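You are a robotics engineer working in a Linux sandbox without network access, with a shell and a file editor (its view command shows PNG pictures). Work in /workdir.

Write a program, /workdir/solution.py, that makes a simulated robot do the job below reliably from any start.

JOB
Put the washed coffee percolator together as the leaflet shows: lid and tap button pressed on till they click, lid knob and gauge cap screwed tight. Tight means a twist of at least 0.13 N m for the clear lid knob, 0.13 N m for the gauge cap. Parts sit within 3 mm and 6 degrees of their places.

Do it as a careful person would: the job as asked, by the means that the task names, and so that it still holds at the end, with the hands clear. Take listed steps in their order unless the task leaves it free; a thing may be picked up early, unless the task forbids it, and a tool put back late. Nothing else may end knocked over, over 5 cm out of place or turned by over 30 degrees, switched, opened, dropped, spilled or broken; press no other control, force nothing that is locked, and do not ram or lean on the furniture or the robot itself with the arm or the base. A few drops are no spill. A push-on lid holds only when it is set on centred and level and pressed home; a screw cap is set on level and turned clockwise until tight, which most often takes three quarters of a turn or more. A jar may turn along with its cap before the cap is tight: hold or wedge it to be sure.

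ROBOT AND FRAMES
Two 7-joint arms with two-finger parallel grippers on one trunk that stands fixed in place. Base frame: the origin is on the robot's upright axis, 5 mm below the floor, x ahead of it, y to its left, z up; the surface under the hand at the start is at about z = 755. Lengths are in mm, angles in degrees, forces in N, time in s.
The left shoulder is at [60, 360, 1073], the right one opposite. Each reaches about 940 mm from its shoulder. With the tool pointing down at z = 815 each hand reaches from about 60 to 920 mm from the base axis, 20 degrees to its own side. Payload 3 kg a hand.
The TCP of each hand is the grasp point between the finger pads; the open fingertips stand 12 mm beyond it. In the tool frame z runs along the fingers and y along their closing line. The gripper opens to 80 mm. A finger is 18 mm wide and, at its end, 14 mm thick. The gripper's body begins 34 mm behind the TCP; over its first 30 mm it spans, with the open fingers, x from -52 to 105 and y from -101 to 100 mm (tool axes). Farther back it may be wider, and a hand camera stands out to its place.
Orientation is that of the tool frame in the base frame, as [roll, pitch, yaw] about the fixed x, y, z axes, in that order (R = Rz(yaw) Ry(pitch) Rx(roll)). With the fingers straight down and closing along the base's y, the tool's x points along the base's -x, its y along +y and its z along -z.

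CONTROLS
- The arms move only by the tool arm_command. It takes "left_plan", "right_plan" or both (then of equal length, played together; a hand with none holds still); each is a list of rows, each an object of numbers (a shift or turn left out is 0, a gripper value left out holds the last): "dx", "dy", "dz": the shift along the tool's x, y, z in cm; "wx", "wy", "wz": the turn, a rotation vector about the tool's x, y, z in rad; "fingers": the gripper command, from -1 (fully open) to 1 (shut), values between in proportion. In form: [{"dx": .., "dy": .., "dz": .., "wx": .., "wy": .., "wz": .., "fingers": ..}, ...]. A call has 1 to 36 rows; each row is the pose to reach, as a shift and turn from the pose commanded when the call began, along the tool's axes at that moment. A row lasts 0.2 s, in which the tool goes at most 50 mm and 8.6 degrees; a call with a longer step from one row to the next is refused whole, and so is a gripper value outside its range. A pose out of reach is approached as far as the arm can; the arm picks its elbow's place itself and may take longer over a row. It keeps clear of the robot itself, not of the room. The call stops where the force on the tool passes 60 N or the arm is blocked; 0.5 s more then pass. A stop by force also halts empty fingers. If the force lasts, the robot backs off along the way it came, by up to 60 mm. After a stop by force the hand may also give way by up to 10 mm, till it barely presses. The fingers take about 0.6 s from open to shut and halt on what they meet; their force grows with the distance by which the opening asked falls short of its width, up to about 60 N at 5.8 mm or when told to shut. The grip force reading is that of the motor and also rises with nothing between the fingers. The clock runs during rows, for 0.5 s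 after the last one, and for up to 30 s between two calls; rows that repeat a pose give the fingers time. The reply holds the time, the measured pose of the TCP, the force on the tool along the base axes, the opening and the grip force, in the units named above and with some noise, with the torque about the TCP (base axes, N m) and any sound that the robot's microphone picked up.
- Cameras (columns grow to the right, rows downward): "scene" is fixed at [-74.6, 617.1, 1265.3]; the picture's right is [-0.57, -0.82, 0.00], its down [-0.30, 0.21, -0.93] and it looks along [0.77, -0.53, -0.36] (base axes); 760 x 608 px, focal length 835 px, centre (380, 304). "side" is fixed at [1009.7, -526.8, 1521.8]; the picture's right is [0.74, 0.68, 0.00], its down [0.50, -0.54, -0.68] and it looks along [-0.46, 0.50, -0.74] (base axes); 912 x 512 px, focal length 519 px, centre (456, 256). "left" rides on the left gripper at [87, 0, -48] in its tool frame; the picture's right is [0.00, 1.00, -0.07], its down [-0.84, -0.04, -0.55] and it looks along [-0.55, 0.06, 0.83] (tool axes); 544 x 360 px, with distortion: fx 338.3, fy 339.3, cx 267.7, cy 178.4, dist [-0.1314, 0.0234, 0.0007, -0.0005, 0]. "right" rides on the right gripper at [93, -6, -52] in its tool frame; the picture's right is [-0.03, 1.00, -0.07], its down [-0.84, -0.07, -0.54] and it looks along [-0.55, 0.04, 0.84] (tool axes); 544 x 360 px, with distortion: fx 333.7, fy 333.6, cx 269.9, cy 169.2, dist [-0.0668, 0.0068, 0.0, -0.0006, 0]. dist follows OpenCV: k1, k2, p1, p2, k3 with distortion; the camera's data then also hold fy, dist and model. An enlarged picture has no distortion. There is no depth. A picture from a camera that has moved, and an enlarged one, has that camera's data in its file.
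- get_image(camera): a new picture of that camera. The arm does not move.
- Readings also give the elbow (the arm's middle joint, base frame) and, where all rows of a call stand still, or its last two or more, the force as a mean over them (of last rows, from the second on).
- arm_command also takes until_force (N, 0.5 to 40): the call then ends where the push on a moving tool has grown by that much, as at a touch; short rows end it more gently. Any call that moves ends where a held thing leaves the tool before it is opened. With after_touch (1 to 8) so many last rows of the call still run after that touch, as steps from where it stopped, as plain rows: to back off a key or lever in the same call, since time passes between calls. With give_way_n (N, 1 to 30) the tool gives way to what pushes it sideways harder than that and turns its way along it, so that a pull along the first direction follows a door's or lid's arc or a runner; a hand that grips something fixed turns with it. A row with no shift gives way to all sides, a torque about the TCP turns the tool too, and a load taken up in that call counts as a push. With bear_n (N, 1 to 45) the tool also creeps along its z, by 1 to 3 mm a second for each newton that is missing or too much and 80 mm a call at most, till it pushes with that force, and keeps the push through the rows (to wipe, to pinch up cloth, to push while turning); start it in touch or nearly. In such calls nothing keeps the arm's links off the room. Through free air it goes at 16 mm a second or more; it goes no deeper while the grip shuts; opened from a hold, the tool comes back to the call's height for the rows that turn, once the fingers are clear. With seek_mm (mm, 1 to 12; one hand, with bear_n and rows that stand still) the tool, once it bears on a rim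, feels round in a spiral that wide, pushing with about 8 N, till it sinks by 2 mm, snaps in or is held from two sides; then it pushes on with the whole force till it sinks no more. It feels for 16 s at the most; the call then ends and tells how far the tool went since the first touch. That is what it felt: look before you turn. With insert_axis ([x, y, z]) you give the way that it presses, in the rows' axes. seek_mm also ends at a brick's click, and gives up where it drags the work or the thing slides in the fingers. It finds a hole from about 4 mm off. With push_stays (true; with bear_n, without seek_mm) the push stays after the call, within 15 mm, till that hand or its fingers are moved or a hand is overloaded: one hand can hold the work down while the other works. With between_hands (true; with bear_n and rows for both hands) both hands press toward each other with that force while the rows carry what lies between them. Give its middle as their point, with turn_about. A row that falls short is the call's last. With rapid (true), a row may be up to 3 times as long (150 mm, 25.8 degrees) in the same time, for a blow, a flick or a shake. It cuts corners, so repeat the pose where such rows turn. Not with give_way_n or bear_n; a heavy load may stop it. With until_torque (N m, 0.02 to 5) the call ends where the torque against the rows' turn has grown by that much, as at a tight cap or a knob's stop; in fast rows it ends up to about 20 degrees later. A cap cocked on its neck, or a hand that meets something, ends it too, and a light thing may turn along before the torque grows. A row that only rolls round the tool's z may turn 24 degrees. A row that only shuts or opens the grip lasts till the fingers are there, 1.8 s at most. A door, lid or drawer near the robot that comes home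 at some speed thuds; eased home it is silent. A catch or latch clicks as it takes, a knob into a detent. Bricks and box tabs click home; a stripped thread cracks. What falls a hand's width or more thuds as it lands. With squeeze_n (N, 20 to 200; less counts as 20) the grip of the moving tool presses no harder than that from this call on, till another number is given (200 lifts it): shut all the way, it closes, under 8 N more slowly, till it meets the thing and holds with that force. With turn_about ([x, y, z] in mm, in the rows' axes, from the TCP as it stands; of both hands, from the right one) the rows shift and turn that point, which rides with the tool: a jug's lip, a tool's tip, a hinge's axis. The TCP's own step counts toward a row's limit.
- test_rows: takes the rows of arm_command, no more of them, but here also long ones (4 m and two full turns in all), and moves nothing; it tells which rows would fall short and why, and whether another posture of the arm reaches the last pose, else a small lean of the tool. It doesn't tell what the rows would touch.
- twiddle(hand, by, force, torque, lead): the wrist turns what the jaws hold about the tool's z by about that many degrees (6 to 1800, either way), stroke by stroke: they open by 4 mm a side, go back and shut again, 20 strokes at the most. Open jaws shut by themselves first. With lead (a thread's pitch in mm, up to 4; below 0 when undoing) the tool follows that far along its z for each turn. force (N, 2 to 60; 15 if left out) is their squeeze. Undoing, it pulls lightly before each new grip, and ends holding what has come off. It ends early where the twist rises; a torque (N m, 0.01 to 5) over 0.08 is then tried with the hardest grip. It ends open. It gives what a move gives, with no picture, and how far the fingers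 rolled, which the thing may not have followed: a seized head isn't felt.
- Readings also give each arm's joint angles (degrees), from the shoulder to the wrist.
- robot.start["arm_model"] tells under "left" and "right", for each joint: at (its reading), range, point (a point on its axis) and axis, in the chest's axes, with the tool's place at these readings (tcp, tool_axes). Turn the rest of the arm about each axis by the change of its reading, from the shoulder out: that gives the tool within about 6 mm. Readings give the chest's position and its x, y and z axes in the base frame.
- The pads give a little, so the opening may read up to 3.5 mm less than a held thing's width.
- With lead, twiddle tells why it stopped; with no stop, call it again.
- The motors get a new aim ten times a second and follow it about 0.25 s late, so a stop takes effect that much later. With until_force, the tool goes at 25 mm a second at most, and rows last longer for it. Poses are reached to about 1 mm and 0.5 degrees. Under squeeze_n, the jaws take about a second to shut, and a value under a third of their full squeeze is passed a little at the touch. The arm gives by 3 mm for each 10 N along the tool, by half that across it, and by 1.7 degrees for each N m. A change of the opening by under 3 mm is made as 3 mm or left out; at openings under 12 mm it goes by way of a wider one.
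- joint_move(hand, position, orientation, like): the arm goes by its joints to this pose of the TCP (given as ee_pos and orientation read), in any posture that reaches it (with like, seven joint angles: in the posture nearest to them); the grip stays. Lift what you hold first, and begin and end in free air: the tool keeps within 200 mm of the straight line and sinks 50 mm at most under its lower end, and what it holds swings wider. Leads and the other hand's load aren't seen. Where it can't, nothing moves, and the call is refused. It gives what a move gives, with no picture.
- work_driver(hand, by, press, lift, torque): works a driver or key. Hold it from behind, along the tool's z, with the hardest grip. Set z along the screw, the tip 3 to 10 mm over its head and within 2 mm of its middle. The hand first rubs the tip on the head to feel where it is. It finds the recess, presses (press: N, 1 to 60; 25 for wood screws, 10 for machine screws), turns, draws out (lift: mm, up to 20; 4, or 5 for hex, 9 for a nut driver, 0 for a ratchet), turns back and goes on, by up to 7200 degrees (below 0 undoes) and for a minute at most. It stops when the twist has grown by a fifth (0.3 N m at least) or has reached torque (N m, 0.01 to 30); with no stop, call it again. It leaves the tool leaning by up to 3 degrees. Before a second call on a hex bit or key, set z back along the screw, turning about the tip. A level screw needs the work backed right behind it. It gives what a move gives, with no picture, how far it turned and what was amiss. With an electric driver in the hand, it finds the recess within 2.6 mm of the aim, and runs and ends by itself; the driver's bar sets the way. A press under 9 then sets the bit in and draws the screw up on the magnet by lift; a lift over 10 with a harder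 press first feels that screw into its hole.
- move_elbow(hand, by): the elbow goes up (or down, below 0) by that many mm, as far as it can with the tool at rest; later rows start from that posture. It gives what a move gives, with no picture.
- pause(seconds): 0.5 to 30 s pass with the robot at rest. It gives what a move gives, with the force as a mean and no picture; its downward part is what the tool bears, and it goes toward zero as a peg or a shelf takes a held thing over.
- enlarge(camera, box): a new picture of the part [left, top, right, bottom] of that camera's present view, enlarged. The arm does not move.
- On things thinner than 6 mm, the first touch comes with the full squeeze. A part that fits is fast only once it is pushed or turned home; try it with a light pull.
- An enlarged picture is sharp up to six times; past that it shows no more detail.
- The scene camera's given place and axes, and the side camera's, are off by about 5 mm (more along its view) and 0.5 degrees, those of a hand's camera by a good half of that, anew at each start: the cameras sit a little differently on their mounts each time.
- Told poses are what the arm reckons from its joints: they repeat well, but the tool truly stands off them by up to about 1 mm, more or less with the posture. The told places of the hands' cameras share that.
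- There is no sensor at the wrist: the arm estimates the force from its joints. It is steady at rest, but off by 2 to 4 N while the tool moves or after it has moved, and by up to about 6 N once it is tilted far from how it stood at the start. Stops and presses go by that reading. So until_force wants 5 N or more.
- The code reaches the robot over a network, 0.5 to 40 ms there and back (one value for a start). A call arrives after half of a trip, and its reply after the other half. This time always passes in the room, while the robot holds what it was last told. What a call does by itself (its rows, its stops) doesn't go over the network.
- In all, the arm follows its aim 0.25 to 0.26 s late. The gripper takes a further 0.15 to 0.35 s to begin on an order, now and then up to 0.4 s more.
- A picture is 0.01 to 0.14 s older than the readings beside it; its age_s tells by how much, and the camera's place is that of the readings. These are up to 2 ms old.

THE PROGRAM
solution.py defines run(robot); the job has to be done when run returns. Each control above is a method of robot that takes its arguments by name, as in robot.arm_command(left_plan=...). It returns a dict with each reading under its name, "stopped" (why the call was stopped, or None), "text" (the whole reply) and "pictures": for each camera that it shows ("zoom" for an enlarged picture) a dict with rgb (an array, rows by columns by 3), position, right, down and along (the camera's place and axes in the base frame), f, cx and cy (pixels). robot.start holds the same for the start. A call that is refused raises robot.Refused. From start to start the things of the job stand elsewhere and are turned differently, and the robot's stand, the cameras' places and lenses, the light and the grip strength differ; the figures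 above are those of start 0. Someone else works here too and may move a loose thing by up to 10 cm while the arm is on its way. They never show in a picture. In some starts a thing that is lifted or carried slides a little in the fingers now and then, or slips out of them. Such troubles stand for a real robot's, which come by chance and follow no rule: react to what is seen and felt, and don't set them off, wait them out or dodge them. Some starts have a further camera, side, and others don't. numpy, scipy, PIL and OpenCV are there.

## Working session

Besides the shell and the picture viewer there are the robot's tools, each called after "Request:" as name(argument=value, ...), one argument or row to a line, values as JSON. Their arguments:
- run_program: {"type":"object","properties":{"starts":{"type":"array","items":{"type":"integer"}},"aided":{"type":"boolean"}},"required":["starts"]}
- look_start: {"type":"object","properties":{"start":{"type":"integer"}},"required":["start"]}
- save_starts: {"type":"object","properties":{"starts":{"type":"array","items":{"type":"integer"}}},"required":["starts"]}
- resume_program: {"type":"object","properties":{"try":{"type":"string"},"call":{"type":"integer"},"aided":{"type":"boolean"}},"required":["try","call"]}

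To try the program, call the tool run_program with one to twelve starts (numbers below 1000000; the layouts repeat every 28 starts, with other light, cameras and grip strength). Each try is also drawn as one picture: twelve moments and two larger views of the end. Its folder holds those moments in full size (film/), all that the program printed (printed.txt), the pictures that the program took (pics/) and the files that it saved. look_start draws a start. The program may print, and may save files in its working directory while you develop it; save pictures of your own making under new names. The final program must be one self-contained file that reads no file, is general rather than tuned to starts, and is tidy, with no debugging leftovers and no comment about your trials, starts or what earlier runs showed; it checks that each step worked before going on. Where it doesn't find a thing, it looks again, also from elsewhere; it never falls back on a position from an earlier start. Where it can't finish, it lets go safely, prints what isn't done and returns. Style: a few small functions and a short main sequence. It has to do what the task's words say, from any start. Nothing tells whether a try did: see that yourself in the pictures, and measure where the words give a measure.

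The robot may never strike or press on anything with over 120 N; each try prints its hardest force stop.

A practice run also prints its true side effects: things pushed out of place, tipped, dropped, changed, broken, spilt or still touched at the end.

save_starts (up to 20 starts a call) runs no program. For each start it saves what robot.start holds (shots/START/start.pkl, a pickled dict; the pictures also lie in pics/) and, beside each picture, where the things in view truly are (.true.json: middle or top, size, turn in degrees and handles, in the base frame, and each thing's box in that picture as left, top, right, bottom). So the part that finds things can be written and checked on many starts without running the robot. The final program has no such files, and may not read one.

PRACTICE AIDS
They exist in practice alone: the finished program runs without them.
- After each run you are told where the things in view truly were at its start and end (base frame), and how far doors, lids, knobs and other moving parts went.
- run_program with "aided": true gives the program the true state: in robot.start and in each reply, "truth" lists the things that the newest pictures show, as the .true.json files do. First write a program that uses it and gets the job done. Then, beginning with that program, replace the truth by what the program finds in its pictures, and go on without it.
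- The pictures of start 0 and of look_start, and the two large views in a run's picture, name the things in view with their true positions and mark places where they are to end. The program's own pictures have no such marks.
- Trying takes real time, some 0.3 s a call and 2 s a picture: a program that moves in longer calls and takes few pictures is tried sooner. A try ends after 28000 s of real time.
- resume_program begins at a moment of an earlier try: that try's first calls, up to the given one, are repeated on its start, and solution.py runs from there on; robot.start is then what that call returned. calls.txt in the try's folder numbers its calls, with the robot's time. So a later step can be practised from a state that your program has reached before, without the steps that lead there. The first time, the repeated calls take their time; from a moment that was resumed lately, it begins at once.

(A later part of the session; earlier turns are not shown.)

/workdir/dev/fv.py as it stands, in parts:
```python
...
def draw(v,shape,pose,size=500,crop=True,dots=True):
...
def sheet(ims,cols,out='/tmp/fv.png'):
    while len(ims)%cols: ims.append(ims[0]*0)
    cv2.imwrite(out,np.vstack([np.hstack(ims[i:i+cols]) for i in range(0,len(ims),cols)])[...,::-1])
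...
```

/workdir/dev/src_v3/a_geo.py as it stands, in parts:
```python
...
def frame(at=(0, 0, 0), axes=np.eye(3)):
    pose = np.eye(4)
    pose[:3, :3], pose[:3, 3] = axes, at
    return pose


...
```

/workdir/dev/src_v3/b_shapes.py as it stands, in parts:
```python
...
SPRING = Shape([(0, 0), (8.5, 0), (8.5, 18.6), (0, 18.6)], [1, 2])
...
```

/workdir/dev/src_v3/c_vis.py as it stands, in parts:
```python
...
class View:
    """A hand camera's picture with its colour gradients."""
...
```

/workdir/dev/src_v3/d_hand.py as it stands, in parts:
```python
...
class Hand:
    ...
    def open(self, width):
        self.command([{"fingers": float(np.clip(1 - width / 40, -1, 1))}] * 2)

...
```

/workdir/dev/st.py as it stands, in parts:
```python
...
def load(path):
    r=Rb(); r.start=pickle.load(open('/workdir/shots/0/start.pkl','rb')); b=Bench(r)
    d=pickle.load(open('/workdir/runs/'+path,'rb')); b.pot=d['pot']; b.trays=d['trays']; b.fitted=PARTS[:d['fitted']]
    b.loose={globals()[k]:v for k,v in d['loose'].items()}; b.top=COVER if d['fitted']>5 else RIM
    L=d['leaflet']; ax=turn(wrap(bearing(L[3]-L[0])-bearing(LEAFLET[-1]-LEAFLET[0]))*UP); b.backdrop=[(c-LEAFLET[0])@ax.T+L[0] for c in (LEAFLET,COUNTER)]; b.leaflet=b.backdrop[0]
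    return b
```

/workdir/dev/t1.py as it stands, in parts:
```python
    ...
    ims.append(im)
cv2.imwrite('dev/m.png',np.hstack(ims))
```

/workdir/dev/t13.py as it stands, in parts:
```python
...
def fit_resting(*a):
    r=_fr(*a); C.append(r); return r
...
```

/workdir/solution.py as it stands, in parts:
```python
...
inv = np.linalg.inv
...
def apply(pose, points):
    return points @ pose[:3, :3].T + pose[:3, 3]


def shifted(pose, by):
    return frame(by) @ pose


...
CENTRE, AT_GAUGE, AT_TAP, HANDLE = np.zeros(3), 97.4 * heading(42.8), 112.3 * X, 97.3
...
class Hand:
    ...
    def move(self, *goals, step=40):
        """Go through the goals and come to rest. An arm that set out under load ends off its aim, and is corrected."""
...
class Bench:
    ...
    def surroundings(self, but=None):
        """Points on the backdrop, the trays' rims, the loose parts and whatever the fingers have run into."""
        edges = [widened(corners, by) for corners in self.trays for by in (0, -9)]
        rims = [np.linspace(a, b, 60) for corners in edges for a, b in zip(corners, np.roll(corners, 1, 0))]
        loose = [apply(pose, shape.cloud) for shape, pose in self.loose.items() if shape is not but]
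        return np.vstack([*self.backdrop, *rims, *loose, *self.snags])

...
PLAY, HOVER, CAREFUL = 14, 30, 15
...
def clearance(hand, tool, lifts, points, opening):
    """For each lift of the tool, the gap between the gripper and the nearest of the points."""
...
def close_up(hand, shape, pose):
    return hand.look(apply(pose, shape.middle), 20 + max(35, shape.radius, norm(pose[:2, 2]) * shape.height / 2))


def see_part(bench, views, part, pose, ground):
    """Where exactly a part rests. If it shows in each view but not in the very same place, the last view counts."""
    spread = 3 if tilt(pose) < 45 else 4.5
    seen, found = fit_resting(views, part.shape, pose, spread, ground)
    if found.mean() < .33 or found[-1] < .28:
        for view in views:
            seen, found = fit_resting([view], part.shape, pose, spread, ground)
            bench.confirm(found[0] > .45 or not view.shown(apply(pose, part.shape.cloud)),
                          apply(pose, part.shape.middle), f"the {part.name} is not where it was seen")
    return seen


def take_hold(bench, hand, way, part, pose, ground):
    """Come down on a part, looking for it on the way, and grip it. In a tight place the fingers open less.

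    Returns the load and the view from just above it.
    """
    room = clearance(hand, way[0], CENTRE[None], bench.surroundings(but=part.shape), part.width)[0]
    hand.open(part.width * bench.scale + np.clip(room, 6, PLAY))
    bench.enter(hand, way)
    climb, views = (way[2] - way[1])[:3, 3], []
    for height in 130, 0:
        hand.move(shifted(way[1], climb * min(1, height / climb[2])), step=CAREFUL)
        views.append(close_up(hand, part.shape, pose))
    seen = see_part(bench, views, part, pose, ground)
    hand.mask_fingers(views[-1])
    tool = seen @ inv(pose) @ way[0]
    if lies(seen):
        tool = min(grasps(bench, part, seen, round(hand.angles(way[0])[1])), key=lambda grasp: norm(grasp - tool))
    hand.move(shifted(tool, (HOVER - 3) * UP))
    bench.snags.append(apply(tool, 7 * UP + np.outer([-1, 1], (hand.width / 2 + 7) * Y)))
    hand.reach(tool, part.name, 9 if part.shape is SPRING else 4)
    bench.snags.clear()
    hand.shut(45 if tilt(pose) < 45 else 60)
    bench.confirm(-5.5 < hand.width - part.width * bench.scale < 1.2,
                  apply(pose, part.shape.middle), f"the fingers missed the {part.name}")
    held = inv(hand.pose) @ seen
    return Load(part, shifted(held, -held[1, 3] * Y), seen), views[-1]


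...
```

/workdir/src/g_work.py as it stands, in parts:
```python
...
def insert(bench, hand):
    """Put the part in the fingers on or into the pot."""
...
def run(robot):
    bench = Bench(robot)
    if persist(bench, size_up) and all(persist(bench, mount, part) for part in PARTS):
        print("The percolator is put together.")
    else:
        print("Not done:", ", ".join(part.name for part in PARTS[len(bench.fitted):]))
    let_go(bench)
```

```bash
cd /workdir && cat dev/mont.py; echo ----; cat dev/off.py | head -80; echo ---; cat dev/sv2.py | head -60; echo ---; cat dev/fv.py; echo; cat dev/dbg2.py
```

```text
import sys,cv2,numpy as np
# usage: mont.py out cols width files...
out,cols,w=sys.argv[1],int(sys.argv[2]),int(sys.argv[3])
ims=[]
for f in sys.argv[4:]:
    im=cv2.imread(f); im=cv2.resize(im,(w,int(im.shape[0]*w/im.shape[1])),interpolation=cv2.INTER_AREA if w<im.shape[1] else cv2.INTER_CUBIC)
    p=f.split('/'); lab=(p[1][:14]+' ' if len(p)>2 else '')+p[-1][:-4]
    cv2.putText(im,lab,(3,12),0,0.42,(0,0,0),3);cv2.putText(im,lab,(3,12),0,0.42,(0,255,255),1); ims.append(im)
h=max(i.shape[0] for i in ims)
ims=[np.vstack([i,np.zeros((h-i.shape[0],w,3),np.uint8)]) for i in ims]
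while len(ims)%cols: ims.append(np.zeros_like(ims[0]))
cv2.imwrite(out,np.vstack([np.hstack(ims[i:i+cols]) for i in range(0,len(ims),cols)]))
----
import sys,glob,pickle,time; sys.path.insert(0,'dev')
for f in sorted(glob.glob('src/[a-e]_*.py')): exec(open(f).read())
from truth import SHORT
from vis0 import sheet
np.set_printoptions(precision=2, suppress=True, linewidth=200)
class FH:
    def __init__(s,side): s.side=side; s.mount=np.eye(4); s.bias=np.zeros(3)
RUNS=sorted(glob.glob('runs/01[34]*/survey.pkl'),key=lambda f:int(f.split('start')[1].split('/')[0]))
def load(f):
    D,T,TR=pickle.load(open(f,'rb')); H={s:FH(s) for s in('left','right')}; V=[]
    for side,tag,p in D: v=View(p,H[side]); v.tag=tag; V.append(v)
    T={SHORT[k]:v for k,v in T.items() if k in SHORT}; T['trays']=TR
    p=T['pot']; S=T['S']=p['size'][2]/208.6; T['face']=p['yaw']-90; T['axis']=np.r_[(np.array(p['centre'])-25.4*S*heading(T['face']))[:2],p['foot_top_z'][0]]
    return int(f.split('start')[1].split('/')[0]),H,V,T
def paint(view,items,zoom=1):
    im=cv2.resize(view.rgb[...,::-1],None,fx=zoom,fy=zoom,interpolation=cv2.INTER_CUBIC)
    for shape,pose in items:
        for p in view.trace(view.outline(shape,view.camera@pose,8/zoom),view.camera@pose)[0]:
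            if abs(p).max()<3000: cv2.circle(im,tuple(np.round(((p+.5)*zoom-.5)*16).astype(int).tolist()),14,(255,0,255),-1,cv2.LINE_AA,4)
    return im[::-1,::-1].copy()
def loadcal(f):
    s,H,V,T=load(f); pot,M=pickle.load(open('dev/cal.pkl','rb'))[s]
    for k,h in H.items(): h.mount,h.bias=M[k]
    return s,H,V,T,pot,norm(pot[:3,0])
---
"""all surveys of a logged run: yields bench, stations, truth"""
import sys; sys.path.insert(0,'/workdir/dev')
from sv import *
def surveys(run,which=None):
    S=sorted((int(f.split('state')[1][:-4]),f) for f in glob.glob('/workdir/runs/%s/state*.pkl'%run))
    L=open('/workdir/runs/%s/log.txt'%run).read()
    ends=sorted({int(n) for n in re.findall(r'#(\d+) t\d+ +search',L)})
    P=pictures(run); groups=[]; i=0
    while i+5<=len(P):
        if all(norm(np.subtract(P[i]['position'],p['position']))<2 for p in P[i:i+5]): groups.append(P[i:i+5]); i+=4
        i+=1
    for k,n in enumerate(ends):
        if which is not None and k not in which: continue
        f=[f for m,f in S if m<n][-1]; b=load(f.split('runs/')[1]); d=pickle.load(open(f,'rb'))
        b.middle=pickle.load(open(S[0][1],'rb'))['pot'][:3,3]; b.trays=pickle.load(open(S[1][1],'rb'))['trays']
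        for h,(m,bias) in zip(b.hands,d['hands']): h.mount,h.bias=m,bias
        stations=[]
        for j,g in enumerate(groups[4*k:4*k+4]):
            h=b.hands[j//2]; stations.append([View(dict(p,rgb=cv2.imread(p['file'])[...,::-1].copy()),h) for p in g])
            h.pose=stations[-1][0].given@inv(h.camera); h.width=80 if k==0 else 30; h.mask_fingers(*stations[-1])
        for view,cloud in product(sum(stations,[]),b.percolator()+b.backdrop): view.cover(cloud)
        true={m[0]:(np.array(eval(m[1])),float(m[2])) for m in re.findall(r'#%d t\d+ +search (\w+) .*true (\[.*?\]) tilt (\d+)'%n,L)}
        yield b,stations,true
---
"""fv.py RUN n [n...] -> /tmp/fv.png : draw logged fits"""
import sys,pickle,glob
exec(''.join(open(f).read() for f in sorted(glob.glob('/workdir/src/[a-z]_*.py'))))
np.set_printoptions(precision=2, suppress=True, linewidth=200)
class H: mount=np.eye(4); bias=np.zeros(3)
def unpack(d):
    g=inv(d['camera']); v=View(dict(rgb=cv2.imdecode(d['rgb'],1),f=d['f'],cx=d['centre'][0]+.5,cy=d['centre'][1]+.5,position=g[:3,3],right=g[:3,0],down=g[:3,1],along=g[:3,2]),H)
    v.open=cv2.imdecode(d['open'],0); v.side=d['side']; return v
def fits(run):
    f=open('/workdir/runs/%s/fits.pkl'%run,'rb')
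    while True:
        try: yield pickle.load(f)
        except Exception: return
def draw(v,shape,pose,size=500,crop=True,dots=True):
    p=v.camera@pose; px=v.trace(v.outline(shape,p,7),p)[0]
    c=(px.max(0)+px.min(0))/2; h=(px.max(0)-px.min(0)).max()*.62+10
    if not crop or h>v.size[0]/2: c=v.size/2; h=v.size[0]/2
    k=size/2/h; M=np.array([[k,0,size/2-k*c[0]],[0,k,size*.4-k*c[1]]])
    im=cv2.warpAffine(v.rgb,M,(size,int(size*.8)),flags=cv2.INTER_CUBIC)
    if dots:
        for q in px: cv2.circle(im,tuple(np.int32((M@[*q,1])*16)),14,(255,0,0),-1,cv2.LINE_AA,4)
    return im
def sheet(ims,cols,out='/tmp/fv.png'):
    while len(ims)%cols: ims.append(ims[0]*0)
    cv2.imwrite(out,np.vstack([np.hstack(ims[i:i+cols]) for i in range(0,len(ims),cols)])[...,::-1])
if __name__=='__main__':
    ims=[]; jobs=[]
    for a in sys.argv[1:]:
        if '_' in a: jobs.append((a,[]))
        else: jobs[-1][1].append(a)
    for run,ns in jobs:
        for n,who,sn,vs,pose,fr,ab,p,f in fits(run):
            if str(n) in ns or str(n)+sn in ns:
                for d,ff in zip(vs,f):
                    im=draw(unpack(d),globals()[sn],p); cv2.putText(im,'%s %d %s %s %.2f'%(run[9:],n,who,sn,ff),(4,14),0,.5,(255,255,0),1); ims.append(im)
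    sheet(ims,min(len(ims),3 if len(ims)!=4 else 2))



# ---------------- dev instrumentation
import pickle, time, sys, traceback
np.set_printoptions(precision=2, suppress=True, linewidth=200)
MAXA=5; TRUTH={}; ST=dict(n=0,t=0,k=0,bench=None); LOG=open('log.txt','w'); FITS=open('fits.pkl','wb'); JL=open('joints.txt','w')
NM={LID:'percolator lid',STEM:'pump stem',BASKET:'coffee basket',SPREADER:'spreader plate',TUBE:'gauge tube',BUTTON:'tap button',KNOB:'clear lid knob',COLLAR:'brass collar',CAP:'gauge cap',SPRING:'basket spring'}
SN={v:k for k,v in list(globals().items()) if isinstance(v,Shape)}
def log(*a): print('#%d t%.0f'%(ST['n'],ST['t']),*a,file=LOG,flush=True)
def tr(shape):
    t=TRUTH.get(NM.get(shape)); return '' if not t else 'true %s tilt %s z%s yaw %s'%(t['centre'],t.get('tilt'),t.get('foot_top_z'),t.get('yaw'))
class Spy:
    def __init__(s,robot):
        s.robot=robot; s.start=robot.start; s.Refused=robot.Refused; s.see(robot.start)
    def see(s,r):
        ST['t']=r.get('t',ST['t'])
        for t in r.get('truth') or []: TRUTH[t['name']]=t
    def __getattr__(s,name):
        def call(**k):
            r=getattr(s.robot,name)(**k); ST['n']+=1; s.see(r)
            if name=='arm_command':
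                side='left' if 'left_plan' in k else 'right'; o={a:b for a,b in k.items() if 'plan' not in a and a!='insert_axis'}
                ex=[l[:130] for l in r['text'].split('\n') if not l.startswith(('left_','right_','chest','t:','stops so')) and 'joints allow' not in l and 'hardest press' not in l and 'head pan' not in l]
                if o or ex or set(k[side+'_plan'][0])=={'wz','dz'} and len(k[side+'_plan'])==1: log('  ',side,o,np.array(r[side+'_ee_pos']),'yaw %.0f'%wrap(r[side+'_orientation'][2]-180),'F',r[side+'_force'],'Tz',r[side+'_ft_torque'][2],'w',r[side+'_gripper_width'],ex or '')
                print([ST['n'],side,*[list(r[side+q]) for q in('_ee_pos','_orientation','_joint angles','_elbow')],'leant' in r['text']],file=JL,flush=True)
                if abs(r[side+'_joint angles'][2])>100 and 'squeeze_n' in k: log('  swung',side,r[side+'_joint angles'])
            if name=='joint_move': log('  joint_move',k['hand'],r[k['hand']+'_joint angles'],r['stopped'])
            return r
        return call
def pack(v): return dict(rgb=cv2.imencode('.png',v.rgb)[1],f=v.f,centre=v.centre,camera=v.camera,open=cv2.imencode('.png',v.open)[1],side=v.hand.side)
_fit=fit
def fit(views,shape,pose,freedom,about=None):
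    p,f=_fit(views,shape,pose,freedom,about); who=sys._getframe(1).f_code.co_name
    if who in('<listcomp>','<dictcomp>','fit_resting'): who=sys._getframe(2).f_code.co_name
    if who=='see_load': ST.setdefault('fs',[]).append(f)
    if who not in('search','vet'):
        A=np.eye(3) if about is None else about[:3,:3]
        if who!='see_load' or ST.get('last')!=ST['n']:
            ST['last']=ST['n']; pickle.dump((ST['n'],who,SN[shape],[pack(v) for v in views],pose,freedom,about,p,f),FITS); FITS.flush()
            log(' fit',who,SN[shape],f,'d',(apply(p,shape.middle)-apply(pose,shape.middle))@A,'at',apply(p,shape.middle).round(1),'tilt %.1f'%tilt(p),tr(shape))
    return p,f
def spy(name,after):
    f=globals()[name]
    def g(*a,**k):
        r=f(*a,**k); after(r,*a); return r
    globals()[name]=g
def showplan(tag):
    def a(r,*_):
        if sys._getframe(2).f_code.co_name not in('plan_pick','risk','remedies'): log(' ',tag,r.hand.side,'risk %.2f'%r.risk,r.way[0][:3,3],r.hand.angles(r.way[0]),'up',(r.way[2]-r.way[0])[:3,3].round())
    return a
for n in('plan_pick','plan_insertion','plan_setting_down'): spy(n,showplan(n))
spy('search',lambda r,b,st,sh,ti: log(' search',SN[sh],'%.2f'%r[0],*([apply(r[1],sh.middle).round(),'tilt %.0f'%tilt(r[1])] if r[1] is not None else []),tr(sh)))
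spy('carry_pot',lambda r,b,a,s: log(' carried pot',a,s))
spy('see_load',lambda r,b,h: log(' load',r[1][:3,3],'swing %.1f'%np.degrees(np.arctan2(r[1][0,2],-r[1][2,2])),'at',apply(h.pose@r[1],r[0].shape.middle).round(1),'H',np.array(ST['fs'][-6:]).mean(1)))
spy('slide',lambda r,*a: log(' slid',a[3],tr(COLLAR)))
def potlog(r,b,*_):
    t=TRUTH.get('coffee percolator'); log(' pot',b.pot[:3,3],'S %.3f face %.1f'%(b.scale,bearing(b.pot[:3,0])),*(['true',(np.array(t['centre'])-25.4*b.scale*heading(t['yaw']-90))[:2],t['foot_top_z'][0],wrap(t['yaw']-90)] if t else []))
spy('check_pot',potlog)
def tc(r,a,b):
    log(' tray_change %.4f'%r); cv2.imwrite('lift%d.png'%ST['n'],np.hstack([cv2.resize(np.uint8(v.rgb[...,::-1]*(.5+.5*v.open[...,None])),(400,265)) for v in(a,b)])); pickle.dump([pack(a),pack(b)],open('lift%d.pkl'%ST['n'],'wb'))
spy('tray_change',tc)
_rem=remedies
def remedies(b,p,k):
    r=list(_rem(b,p,k)); log(' remedies',[('%.1f'%min(k,99),f.func.__name__[:5],f.args[1].name[-6:] if f.args[1] else f.args[2][:2].round().tolist()) for k,f in r]); return r
_mount=mount
def mount(b,part,again):
    if again>=MAXA: raise SystemExit("too many attempts")
    log('==',part.name,'again' if again else '')
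    pickle.dump(dict(pot=b.pot,leaflet=b.backdrop[0][[0,1,2,-1,-2,len(LEAFLET)//2]],trays=b.trays,fitted=len(b.fitted),loose={SN[k]:v for k,v in b.loose.items()},surveys=b.surveys,hands=[(h.mount,h.bias) for h in b.hands]),open('state%d.pkl'%ST['n'],'wb'))
    try: _mount(b,part,again)
    except Trouble as e: log('!! TROUBLE',e,'@',[f.name for f in traceback.extract_tb(e.__traceback__)][2:],tr(part.shape)); raise
    log(' done',tr(part.shape))
_run=run
def run(robot):
    t0=time.process_time()
    try: _run(Spy(robot))
    except SystemExit as e: print(e)
    print('t',ST['t'],'calls',ST['n'],'cpu %.0f'%(time.process_time()-t0))
```

```bash
cd /workdir && python3 - <<'E'
import json,glob,numpy as np,cv2
fs=sorted(glob.glob('runs/078_start266/pics/*_zoom.json'))
P=np.array([740,203,751.])
ims=[]
for f in fs:
    d=json.load(open(f)); im=cv2.imread(f[:-4]+'png')
    R=np.column_stack([d['right'],d['down'],d['along']]); q=R.T@(P-np.array(d['position']))
    if q[2]<10: continue
    u=d['cx']+d['f']*q[0]/q[2]; v=d['cy']+d['f']*q[1]/q[2]
    if 0<u<im.shape[1] and 0<v<im.shape[0]:
        r=30*d['f']/q[2]
        M=np.array([[r/80,0,u-r],[0,r/80,v-r]])
        c=cv2.warpAffine(im,M,(160,160),flags=cv2.WARP_INVERSE_MAP|cv2.INTER_CUBIC)
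        cv2.putText(c,f.split('/')[-1][:3],(2,14),0,.5,(0,255,255),1)
        ims.append(c)
print(len(ims))
ims=ims[:40]
while len(ims)%8: ims.append(ims[0]*0)
cv2.imwrite('dev/m.png',np.vstack([np.hstack(ims[i:i+8]) for i in range(0,len(ims),8)]))
E
```

```text
107
```

View /workdir/dev/m.png

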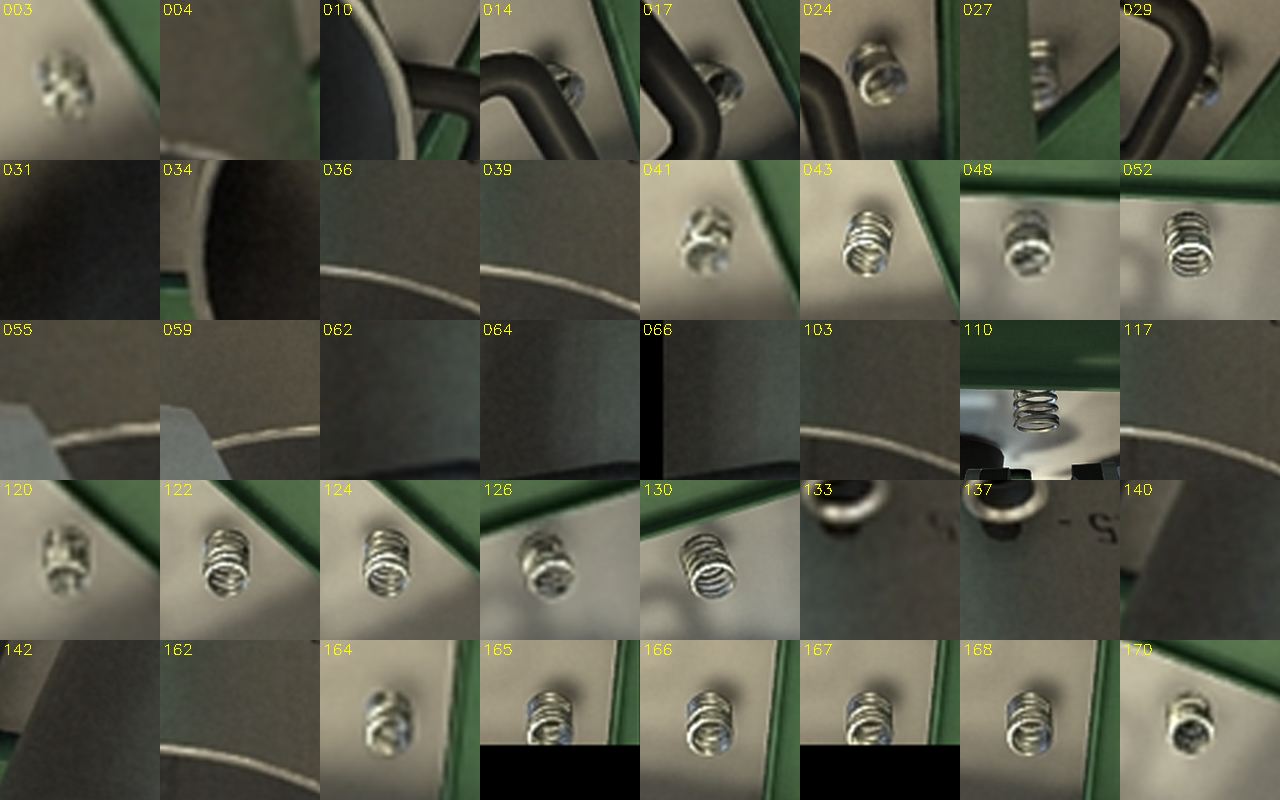

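```bash
cd /workdir && python3 - <<'E'
import json,glob,numpy as np,cv2
fs=sorted(glob.glob('runs/078_start266/pics/*_zoom.json'))
low=[]
for f in fs:
    d=json.load(open(f))
    p=np.array(d['position']); a=np.array(d['along'])
    if p[2]<1010:
        im=cv2.imread(f[:-4]+'png'); h,w=im.shape[:2]
        ray=np.column_stack([d['right'],d['down'],d['along']])@np.array([(w/2-d['cx'])/d['f'],(h/2-d['cy'])/d['f'],1])
        t=(752-p[2])/ray[2]
        print(f[-13:],p.round(),(p+t*ray).round()); low.append(f[:-4]+'png')
import subprocess
subprocess.run(['python3','dev/mont.py','dev/m.png','4','320',*low[:20]])
E
cat dev/sv.py dev/st.py
```

```text
075_zoom.json [606. 469. 981.] [702. 368. 752.]
108_zoom.json [681. 306. 917.] [789.  78. 752.]
110_zoom.json [715. 308. 788.] [740. 198. 752.]
151_zoom.json [534. -20. 967.] [439. -14. 752.]
154_zoom.json [534. -20. 837.] [445. -16. 752.]
194_zoom.json [683. 308. 917.] [789.  78. 752.]
196_zoom.json [715. 308. 788.] [741. 199. 752.]
235_zoom.json [ 566. -346.  961.] [ 429. -316.  752.]
237_zoom.json [ 567. -346.  831.] [ 478. -323.  752.]
278_zoom.json [467.  69. 884.] [463.  68. 752.]
323_zoom.json [546. 418. 897.] [547. 427. 752.]
382_zoom.json [508. -39. 965.] [606. -16. 752.]
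384_zoom.json [508. -40. 834.] [602. -17. 752.]
422_zoom.json [ 602.  392. 1003.] [627. 280. 752.]
424_zoom.json [602. 392. 872.] [627. 286. 752.]
442_zoom.json [634. 329. 897.] [637. 336. 752.]
"""replay the first survey of a logged run"""
import sys,json,os; sys.path.insert(0,'/workdir/dev')
from st import *
import st
def pictures(run):
    out=[]
    for f in sorted(glob.glob('/workdir/runs/%s/pics/*_zoom.json'%run)):
        j=json.load(open(f)); j['file']=f[:-4]+'png'; out.append(j)
    return out
def first_survey(run):
    s=sorted(glob.glob('/workdir/runs/%s/state*.pkl'%run),key=lambda f:int(f.split('state')[1][:-4]))
    b=load(s[0].split('runs/')[1]); d=pickle.load(open(s[0],'rb')); b.middle=b.pot[:3,3]
    for h,(m,bias) in zip(b.hands,d['hands']): h.mount,h.bias=m,bias
    P=pictures(run); stations=[]; i=0
    while len(stations)<4:
        if all(norm(np.subtract(P[i]['position'],p['position']))<2 for p in P[i:i+5]):
            stations.append([View(dict(p,rgb=cv2.imread(p['file'])[...,::-1].copy()),b.hands[len(stations)//2]) for p in P[i:i+5]]); i+=4
            h=b.hands[(len(stations)-1)//2]; h.pose=stations[-1][0].given@inv(h.camera); h.width=80; h.mask_fingers(*stations[-1])
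        i+=1
    d=pickle.load(open(s[1],'rb')); b.trays=d['trays']; b.loose={getattr(st,k):v for k,v in d['loose'].items()}
    L=open('/workdir/runs/%s/log.txt'%run).read()
    true={k:np.array(eval(re.search(r'search %s .*true (\[.*?\])'%k,L)[1])) for k in('SPRING','STEM')}
    b.loose[STEM]=frame(true['STEM']-STEM.middle*b.scale,np.eye(3)*b.scale)
    return b,stations,true
"""bench from a logged state"""
import sys,glob,pickle; sys.path.insert(0,'/workdir/dev')
for f in sorted(glob.glob('/workdir/src/[a-z]_*.py')): exec(open(f).read())
np.set_printoptions(precision=1, suppress=True, linewidth=200)
class Rb: pass
def load(path):
    r=Rb(); r.start=pickle.load(open('/workdir/shots/0/start.pkl','rb')); b=Bench(r)
    d=pickle.load(open('/workdir/runs/'+path,'rb')); b.pot=d['pot']; b.trays=d['trays']; b.fitted=PARTS[:d['fitted']]
    b.loose={globals()[k]:v for k,v in d['loose'].items()}; b.top=COVER if d['fitted']>5 else RIM
    L=d['leaflet']; ax=turn(wrap(bearing(L[3]-L[0])-bearing(LEAFLET[-1]-LEAFLET[0]))*UP); b.backdrop=[(c-LEAFLET[0])@ax.T+L[0] for c in (LEAFLET,COUNTER)]; b.leaflet=b.backdrop[0]
    return b
```

View /workdir/dev/m.png

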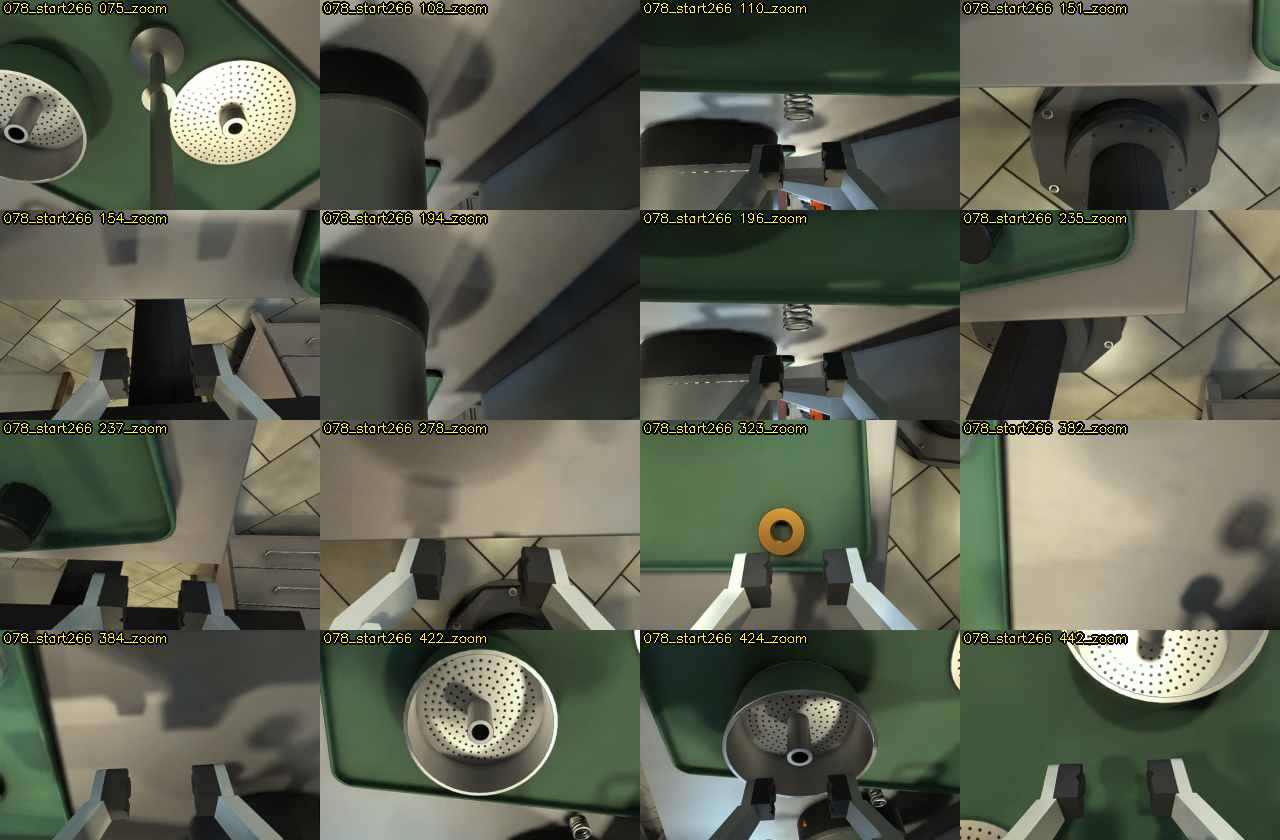

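```bash
cd /workdir && cat > dev/s266.py <<'E'
import sys,json; sys.path.insert(0,'dev')
from fv import *
def V(n):
    d=json.load(open('runs/078_start266/pics/%03d_zoom.json'%n)); d['rgb']=cv2.imread('runs/078_start266/pics/%03d_zoom.png'%n)[...,::-1].copy(); return View(d,H)
ims=[]
for n,p in ((110,(740,202)),(196,(740,202)),(154,(445,-16)),(237,(478,-323)),(278,(463,68)),(323,(547,427)),(384,(602,-17)),(442,(637,336))):
    v=V(n); pose=frame([*p,742.])
    seen,f=fit_resting([v],SPRING,pose,3,742.)
    print(n,f,seen[:3,3]); ims.append(draw(v,SPRING,seen,320))
sheet(ims,4,'dev/m.png')
E
OMP_NUM_THREADS=1 python3 dev/s266.py; cat dev/mk.sh dev/sub.py; ls dev/t1[0-3].py; tail -30 dev/t13.py
```

```text
110 [0.36] [738.75 200.62 742.1 ]
196 [0.39] [738.46 201.69 742.03]
154 [0.25] [439.05 -22.11 742.16]
237 [0.25] [ 482.38 -320.69  741.81]
278 [0.14] [465.12  70.27 741.99]
323 [0.36] [552.99 428.5  742.01]
384 [0.08] [600.47 -15.93 740.52]
442 [0.23] [640.43 337.83 741.99]
#!/bin/bash
cd /workdir; cat src/[a-z]_*.py "$@" > solution.py; python3 -m pyflakes solution.py 2>/dev/null; python3 -c "
import os;os.chdir('/tmp');exec(open('/workdir/solution.py').read())"; wc -l solution.py
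def sub(f,a,b):
    f='/workdir/src/'+{'a':'a_geo','b':'b_shapes','c':'c_vis','d':'d_hand','e':'e_bench','f':'f_plan','g':'g_work'}[f]+'.py'
    s=open(f).read(); assert s.count(a)==1,(f,a,s.count(a)); open(f,'w').write(s.replace(a,b))
dev/t10.py
dev/t11.py
dev/t12.py
dev/t13.py
exec(open('dev/t12.py').read().split("if __name__")[0])
out=[]; C=[]
_fr=fit_resting
def fit_resting(*a):
    r=_fr(*a); C.append(r); return r
for f in RUNS[int(sys.argv[1])::2]:
    s,b,st,W,P=setup(f)
    if STEM not in P: continue
    for k,p in P.items():
        if k is not SPRING:
            for v in W: v.cover(apply(p,k.cloud))
    p=search(b,st,SOCKET,[0])[1]
    for v in W: v.cover(apply(p,SOCKET.cloud))
    C=[]
    for t in 0,90: search(b,st,OLD,[t])
    rows=[]
    for pose,found in C:
        sc=rate_alone([x[1:] for x in st],OLD,pose,np.zeros((1,3)))[0]; crops=[]
        for x in st:
            v=max(x[1:],key=lambda v:v.shown(apply(pose,OLD.cloud)))
            if v.shown(apply(pose,OLD.cloud))>.3:
                q=v.camera@pose; c=v.pixels(apply(q,OLD.middle)); r=v.outline(OLD,q,2); px,n=v.trace(r,q)
                off,stg=v.edges(px,n,r[:,6],3); tot=(stg*np.exp(-.5*(off/.9)**2)).sum(1)
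                crops.append((cv2.getRectSubPix(v.rgb,(61,61),tuple(map(float,c))),v.f/q[2,3],v.noise,tot,n,v.open[v.index(px)]))
        rows.append((norm(apply(pose,OLD.middle)-apply(P[SPRING],OLD.middle)),tilt(pose),sc,found,crops,b.inset(pose[:3,3])))
    out.append((s,rows))
pickle.dump(out,open('/tmp/sp%s.pkl'%sys.argv[1],'wb'))
```

View /workdir/dev/m.png

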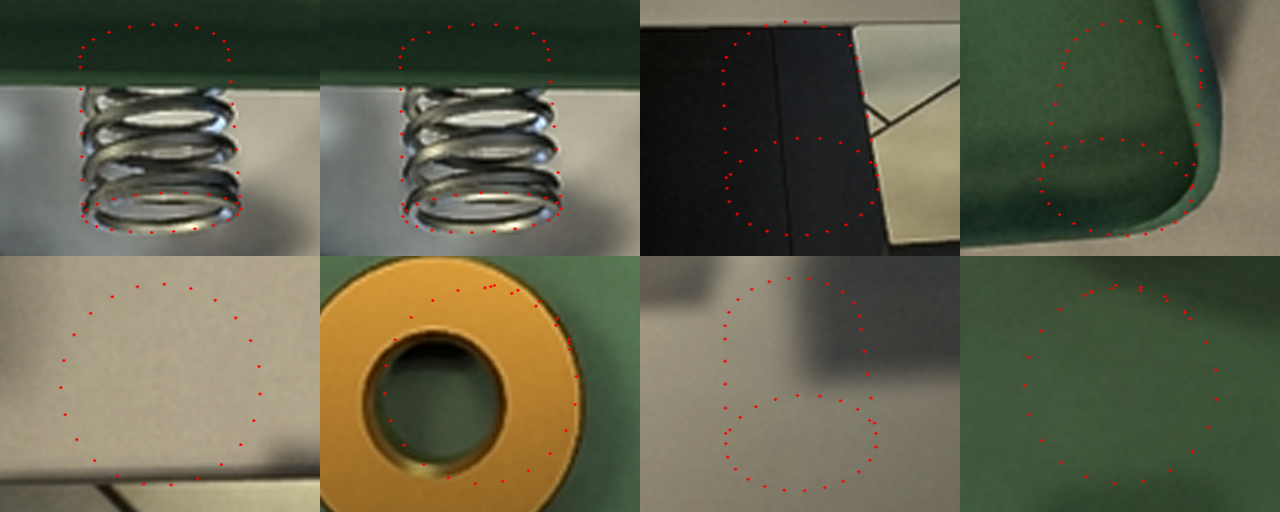

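```bash
cd /workdir && cp solution.py dev/solution_078.py && rm -rf dev/src_v4 && cp -r src dev/src_v4 && python3 - <<'E'
import sys; sys.path.insert(0,'dev'); from sub import sub
sub('g','''    climb, views = (way[2] - way[1])[:3, 3], []
    for height in 130, 0:
        hand.move(shifted(way[1], climb * min(1, height / climb[2])), step=CAREFUL)
        views.append(close_up(hand, part.shape, pose))
''','''    for stop in vantage(hand, way, apply(pose, part.shape.middle)), way[1]:
        hand.move(stop, step=CAREFUL)
        views.append(close_up(hand, part.shape, pose))
''')
sub('g','''    room = clearance(hand, way[0], CENTRE[None], bench.surroundings(but=part.shape), part.width)[0]
''','''    room, views = clearance(hand, way[0], CENTRE[None], bench.surroundings(but=part.shape), part.width)[0], []
''')
sub('g','''def see_part(bench''','''def vantage(hand, way, target):
    """A tool pose high on a way down, but low enough for the camera to have target in view."""
    climb = (way[2] - way[1])[:3, 3]
    for height in 130, 105, 80, 60:
        stop = shifted(way[1], climb * min(1, height / climb[2]))
        _, down, ahead = apply(inv(stop @ hand.camera), target)
        if down > -.46 * ahead:
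            break
    return stop


def see_part(bench''')
E
cat > /tmp/short.py <<'E'
PARTS=PARTS[:4]
E
dev/mk.sh dev/dbg2.py /tmp/short.py
```

```text
1600 solution.py
```

Request:
run_program(
  starts=[266],
  aided=true,
)

```text
start 266: the program ran to its end; ended at 307 s after 195 calls; force stops 0; side effects: none; picture: runs/079_start266/film.png
truly, at the start (base frame, mm): coffee percolator middle [645.0, 46.0, 847.0], turned -80.0 degrees; pump stem middle [672.0, 401.0, 828.0], turned -52.0 degrees; basket spring middle [740.0, 202.0, 751.0], turned 146.0 degrees; brass collar middle [556.0, 430.0, 751.0], turned 179.0 degrees; coffee basket middle [624.0, 299.0, 768.0], turned -171.0 degrees; spreader plate middle [760.0, 398.0, 755.0], turned -10.0 degrees; gauge tube middle [557.0, -287.0, 813.0], turned -105.0 degrees; percolator lid middle [678.0, -191.0, 763.0], turned -130.0 degrees; clear lid knob middle [568.0, -110.0, 761.0], turned -178.0 degrees; gauge cap middle [496.0, -248.0, 760.0], turned 176.0 degrees; tap button middle [483.0, -136.0, 758.0], turned -129.0 degrees; green parts tray middle [693.0, 341.0, 748.0], turned -87.0 degrees; green parts tray middle [628.0, -201.0, 754.0], turned -87.0 degrees; coffee percolator leaflet middle [894.0, 47.0, 1028.0], turned -95.0 degrees
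truly, at the end (base frame, mm): coffee percolator middle [645.0, 46.0, 847.0], turned -80.0 degrees; pump stem middle [670.0, 51.0, 868.0], turned -75.0 degrees; basket spring middle [670.0, 52.0, 867.0], turned 112.0 degrees; brass collar middle [670.0, 51.0, 882.0], turned 157.0 degrees; coffee basket middle [671.0, 51.0, 908.0], turned 173.0 degrees; spreader plate middle [760.0, 398.0, 755.0], turned -10.0 degrees; gauge tube middle [557.0, -287.0, 813.0], turned -105.0 degrees; percolator lid middle [678.0, -191.0, 763.0], turned -130.0 degrees; clear lid knob middle [568.0, -110.0, 761.0], turned -178.0 degrees; gauge cap middle [496.0, -248.0, 760.0], turned 176.0 degrees; tap button middle [483.0, -136.0, 758.0], turned -129.0 degrees; green parts tray middle [628.0, -201.0, 754.0], turned -87.0 degrees
truly, parts that move: mash mill crank turns from 0 (shut) to 360 (open) degrees: -0 at the start, -0 to -0 on the way, -0 at the end; cheese grater crank turns from 0 (shut) to 360 (open) degrees: -0 at the start, -0 to -0 on the way, -0 at the end
The percolator is put together.
t 306.8 calls 195 cpu 62
```

```bash
cd /workdir && grep -n "search\|see_part\|plan_pick\|remed\|TROUBLE" runs/079_start266/log.txt | cut -c1-170; echo; grep -h "search SPRING" runs/05[4-5]*/log.txt | cut -c1-100 | head -50
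```

```text
6:#58 t60  search LID 0.31 [ 678. -190.  762.] tilt 0 true [678.0, -191.0, 763.0] tilt 0 z[746.0, 780.0] yaw -130.0
7:#58 t60  search STEM 1.22 [672. 402. 828.] tilt 0 true [672.0, 401.0, 828.0] tilt 0 z[746.0, 909.0] yaw -52.0
8:#58 t60  search BASKET 0.29 [624. 301. 769.] tilt 0 true [624.0, 299.0, 768.0] tilt 0 z[746.0, 790.0] yaw -171.0
9:#58 t60  search SPREADER 0.43 [759. 399. 755.] tilt 0 true [760.0, 398.0, 755.0] tilt 0 z[746.0, 764.0] yaw -10.0
10:#58 t60  search TUBE 0.23 [ 557. -285.  813.] tilt 0 true [557.0, -287.0, 813.0] tilt 0 z[746.0, 880.0] yaw -105.0
11:#58 t60  search BUTTON 0.55 [ 483. -135.  758.] tilt 0 true [483.0, -136.0, 758.0] tilt 0 z[746.0, 769.0] yaw -129.0
12:#58 t60  search KNOB 0.22 [ 569. -107.  762.] tilt 0 true [568.0, -110.0, 761.0] tilt 0 z[746.0, 776.0] yaw -178.0
13:#58 t60  search COLLAR 0.50 [555. 431. 752.] tilt 0 true [556.0, 430.0, 751.0] tilt 0 z[746.0, 756.0] yaw 179.0
14:#58 t60  search CAP 0.40 [ 496. -246.  760.] tilt 0 true [496.0, -248.0, 760.0] tilt 0 z[746.0, 774.0] yaw 176.0
15:#58 t60  search SOCKET 0.46 [ 573. -271.  756.] tilt 0 
16:#58 t60  search SPRING 0.15 [739. 204. 751.] tilt 0 true [740.0, 202.0, 751.0] tilt 0 z[741.0, 761.0] yaw 146.0
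17:#58 t60   plan_pick left risk 0.01 [671.61 401.93 898.85] [-45.   0.   0.] up [  0.   0. 230.]
18:#64 t99  fit see_part STEM [0.73 0.75] d [-0.02 -0.23  0.84] at [671.6 401.7 828.6] tilt 1.3 true [672.0, 401.0, 828.0] tilt 0 z[746.0, 909.0] yaw -52.0
19:#64 t99  fit see_part STEM [0.69 0.7 ] d [ 0.44 -0.73 -0.11] at [672.  401.2 827.5] tilt 0.0 true [672.0, 401.0, 828.0] tilt 0 z[746.0, 909.0] yaw -52.0
33:#88 t142   plan_pick left risk 3.51 [739.16 203.88 758.51] [-75.  29.   0.] up [-56.   0. 256.]
34:#94 t156  fit see_part SPRING [0.73 0.35] d [ 0.44 -2.82 -0.9 ] at [739.6 201.1 750.4] tilt 0.5 true [740.0, 202.0, 751.0] tilt 0 z[741.0, 761.0] yaw 146.0
35:#94 t156  fit see_part SPRING [0.73 0.35] d [ 0.38 -2.69 -0.69] at [739.5 201.2 750.5] tilt 0.0 true [740.0, 202.0, 751.0] tilt 0 z[741.0, 761.0] yaw 146.0
54:#131 t208   plan_pick left risk 0.55 [555.03 430.61 761.42] [-90.   8.   0.] up [  0.   0. 253.]
55:#137 t218  fit see_part COLLAR [0.74 0.77] d [-0.21 -0.53 -1.11] at [554.8 430.1 750.4] tilt 0.0 true [556.0, 430.0, 751.0] tilt 0 z[746.0, 756.0] yaw 179.0
56:#137 t218  fit see_part COLLAR [0.74 0.77] d [-0.21 -0.48 -0.82] at [554.8 430.1 750.5] tilt 0.0 true [556.0, 430.0, 751.0] tilt 0 z[746.0, 756.0] yaw 179.0
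71:#163 t256   plan_pick left risk 0.15 [623.94 300.84 790.23] [-45.   0.   0.] up [  0.   0. 229.]
72:#169 t265  fit see_part BASKET [0.78 0.63] d [ 0.07 -1.22 -1.55] at [624.  299.6 767.5] tilt 0.2 true [624.0, 299.0, 768.0] tilt 0 z[746.0, 790.0] yaw -171.0
73:#169 t265  fit see_part BASKET [0.77 0.63] d [ 0.1  -1.26 -0.2 ] at [624.  299.6 767.5] tilt 0.0 true [624.0, 299.0, 768.0] tilt 0 z[746.0, 790.0] yaw -171.0

#58 t60  search SPRING 0.26 [807. 253. 768.] tilt 0 true [807.0, 254.0, 768.0] tilt 0 z[759.0, 778.0
#117 t164  search SPRING 0.27 [807. 253. 768.] tilt 0 true [807.0, 254.0, 768.0] tilt 0 z[759.0, 778
#58 t60  search SPRING 0.32 [431. 194. 761.] tilt 0 true [431.0, 194.0, 761.0] tilt 0 z[751.0, 771.0
#60 t62  search SPRING 0.30 [539. 282. 761.] tilt 3 true [538.0, 281.0, 759.0] tilt 0 z[749.0, 769.0
#58 t61  search SPRING 0.20 [353. -82. 753.] tilt 0 true [353.0, -82.0, 753.0] tilt 0 z[744.0, 763.0
#58 t61  search SPRING 0.22 [ 526. -166.  752.] tilt 0 true [526.0, -167.0, 753.0] tilt 0 z[743.0, 7
#58 t62  search SPRING 0.26 [ 757. -253.  763.] tilt 0 true [757.0, -252.0, 763.0] tilt 0 z[754.0, 7
#58 t60  search SPRING 0.43 [ 556. -324.  761.] tilt 0 true [555.0, -323.0, 762.0] tilt 0 z[752.0, 7
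#58 t61  search SPRING 0.30 [744. -42. 770.] tilt 0 true [743.0, -42.0, 771.0] tilt 0 z[761.0, 780.0
#58 t60  search SPRING 0.32 [705. 131. 759.] tilt 0 true [705.0, 131.0, 759.0] tilt 0 z[750.0, 769.0
#58 t59  search SPRING 0.33 [640. 284. 770.] tilt 0 true [640.0, 284.0, 771.0] tilt 0 z[761.0, 781.0
#58 t60  search SPRING 0.22 [ 717. -143.  766.] tilt 0 true [719.0, -142.0, 767.0] tilt 0 z[757.0, 7
#58 t59  search SPRING 0.08 [ 719. -141.  767.] tilt 0 true [719.0, -142.0, 767.0] tilt 0 z[757.0, 7
```

```bash
cd /workdir && dev/mk.sh && cp solution.py dev/solution_080.py && grep -c "truth\|log(" solution.py; awk 'length>120' solution.py | wc -l; diff solution.py dev/solution_078.py
```

```text
1521 solution.py
1
0
1085,1095d1084
< def vantage(hand, way, target):
<     """A tool pose high on a way down, but low enough for the camera to have target in view."""
<     climb = (way[2] - way[1])[:3, 3]
<     for height in 130, 105, 80, 60:
<         stop = shifted(way[1], climb * min(1, height / climb[2]))
<         _, down, ahead = apply(inv(stop @ hand.camera), target)
<         if down > -.46 * ahead:
<             break
<     return stop
< 
< 
1113c1102
<     room, views = clearance(hand, way[0], CENTRE[None], bench.surroundings(but=part.shape), part.width)[0], []
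---
>     room = clearance(hand, way[0], CENTRE[None], bench.surroundings(but=part.shape), part.width)[0]
1116,1117c1105,1107
<     for stop in vantage(hand, way, apply(pose, part.shape.middle)), way[1]:
<         hand.move(stop, step=CAREFUL)
---
>     climb, views = (way[2] - way[1])[:3, 3], []
>     for height in 130, 0:
>         hand.move(shifted(way[1], climb * min(1, height / climb[2])), step=CAREFUL)
```

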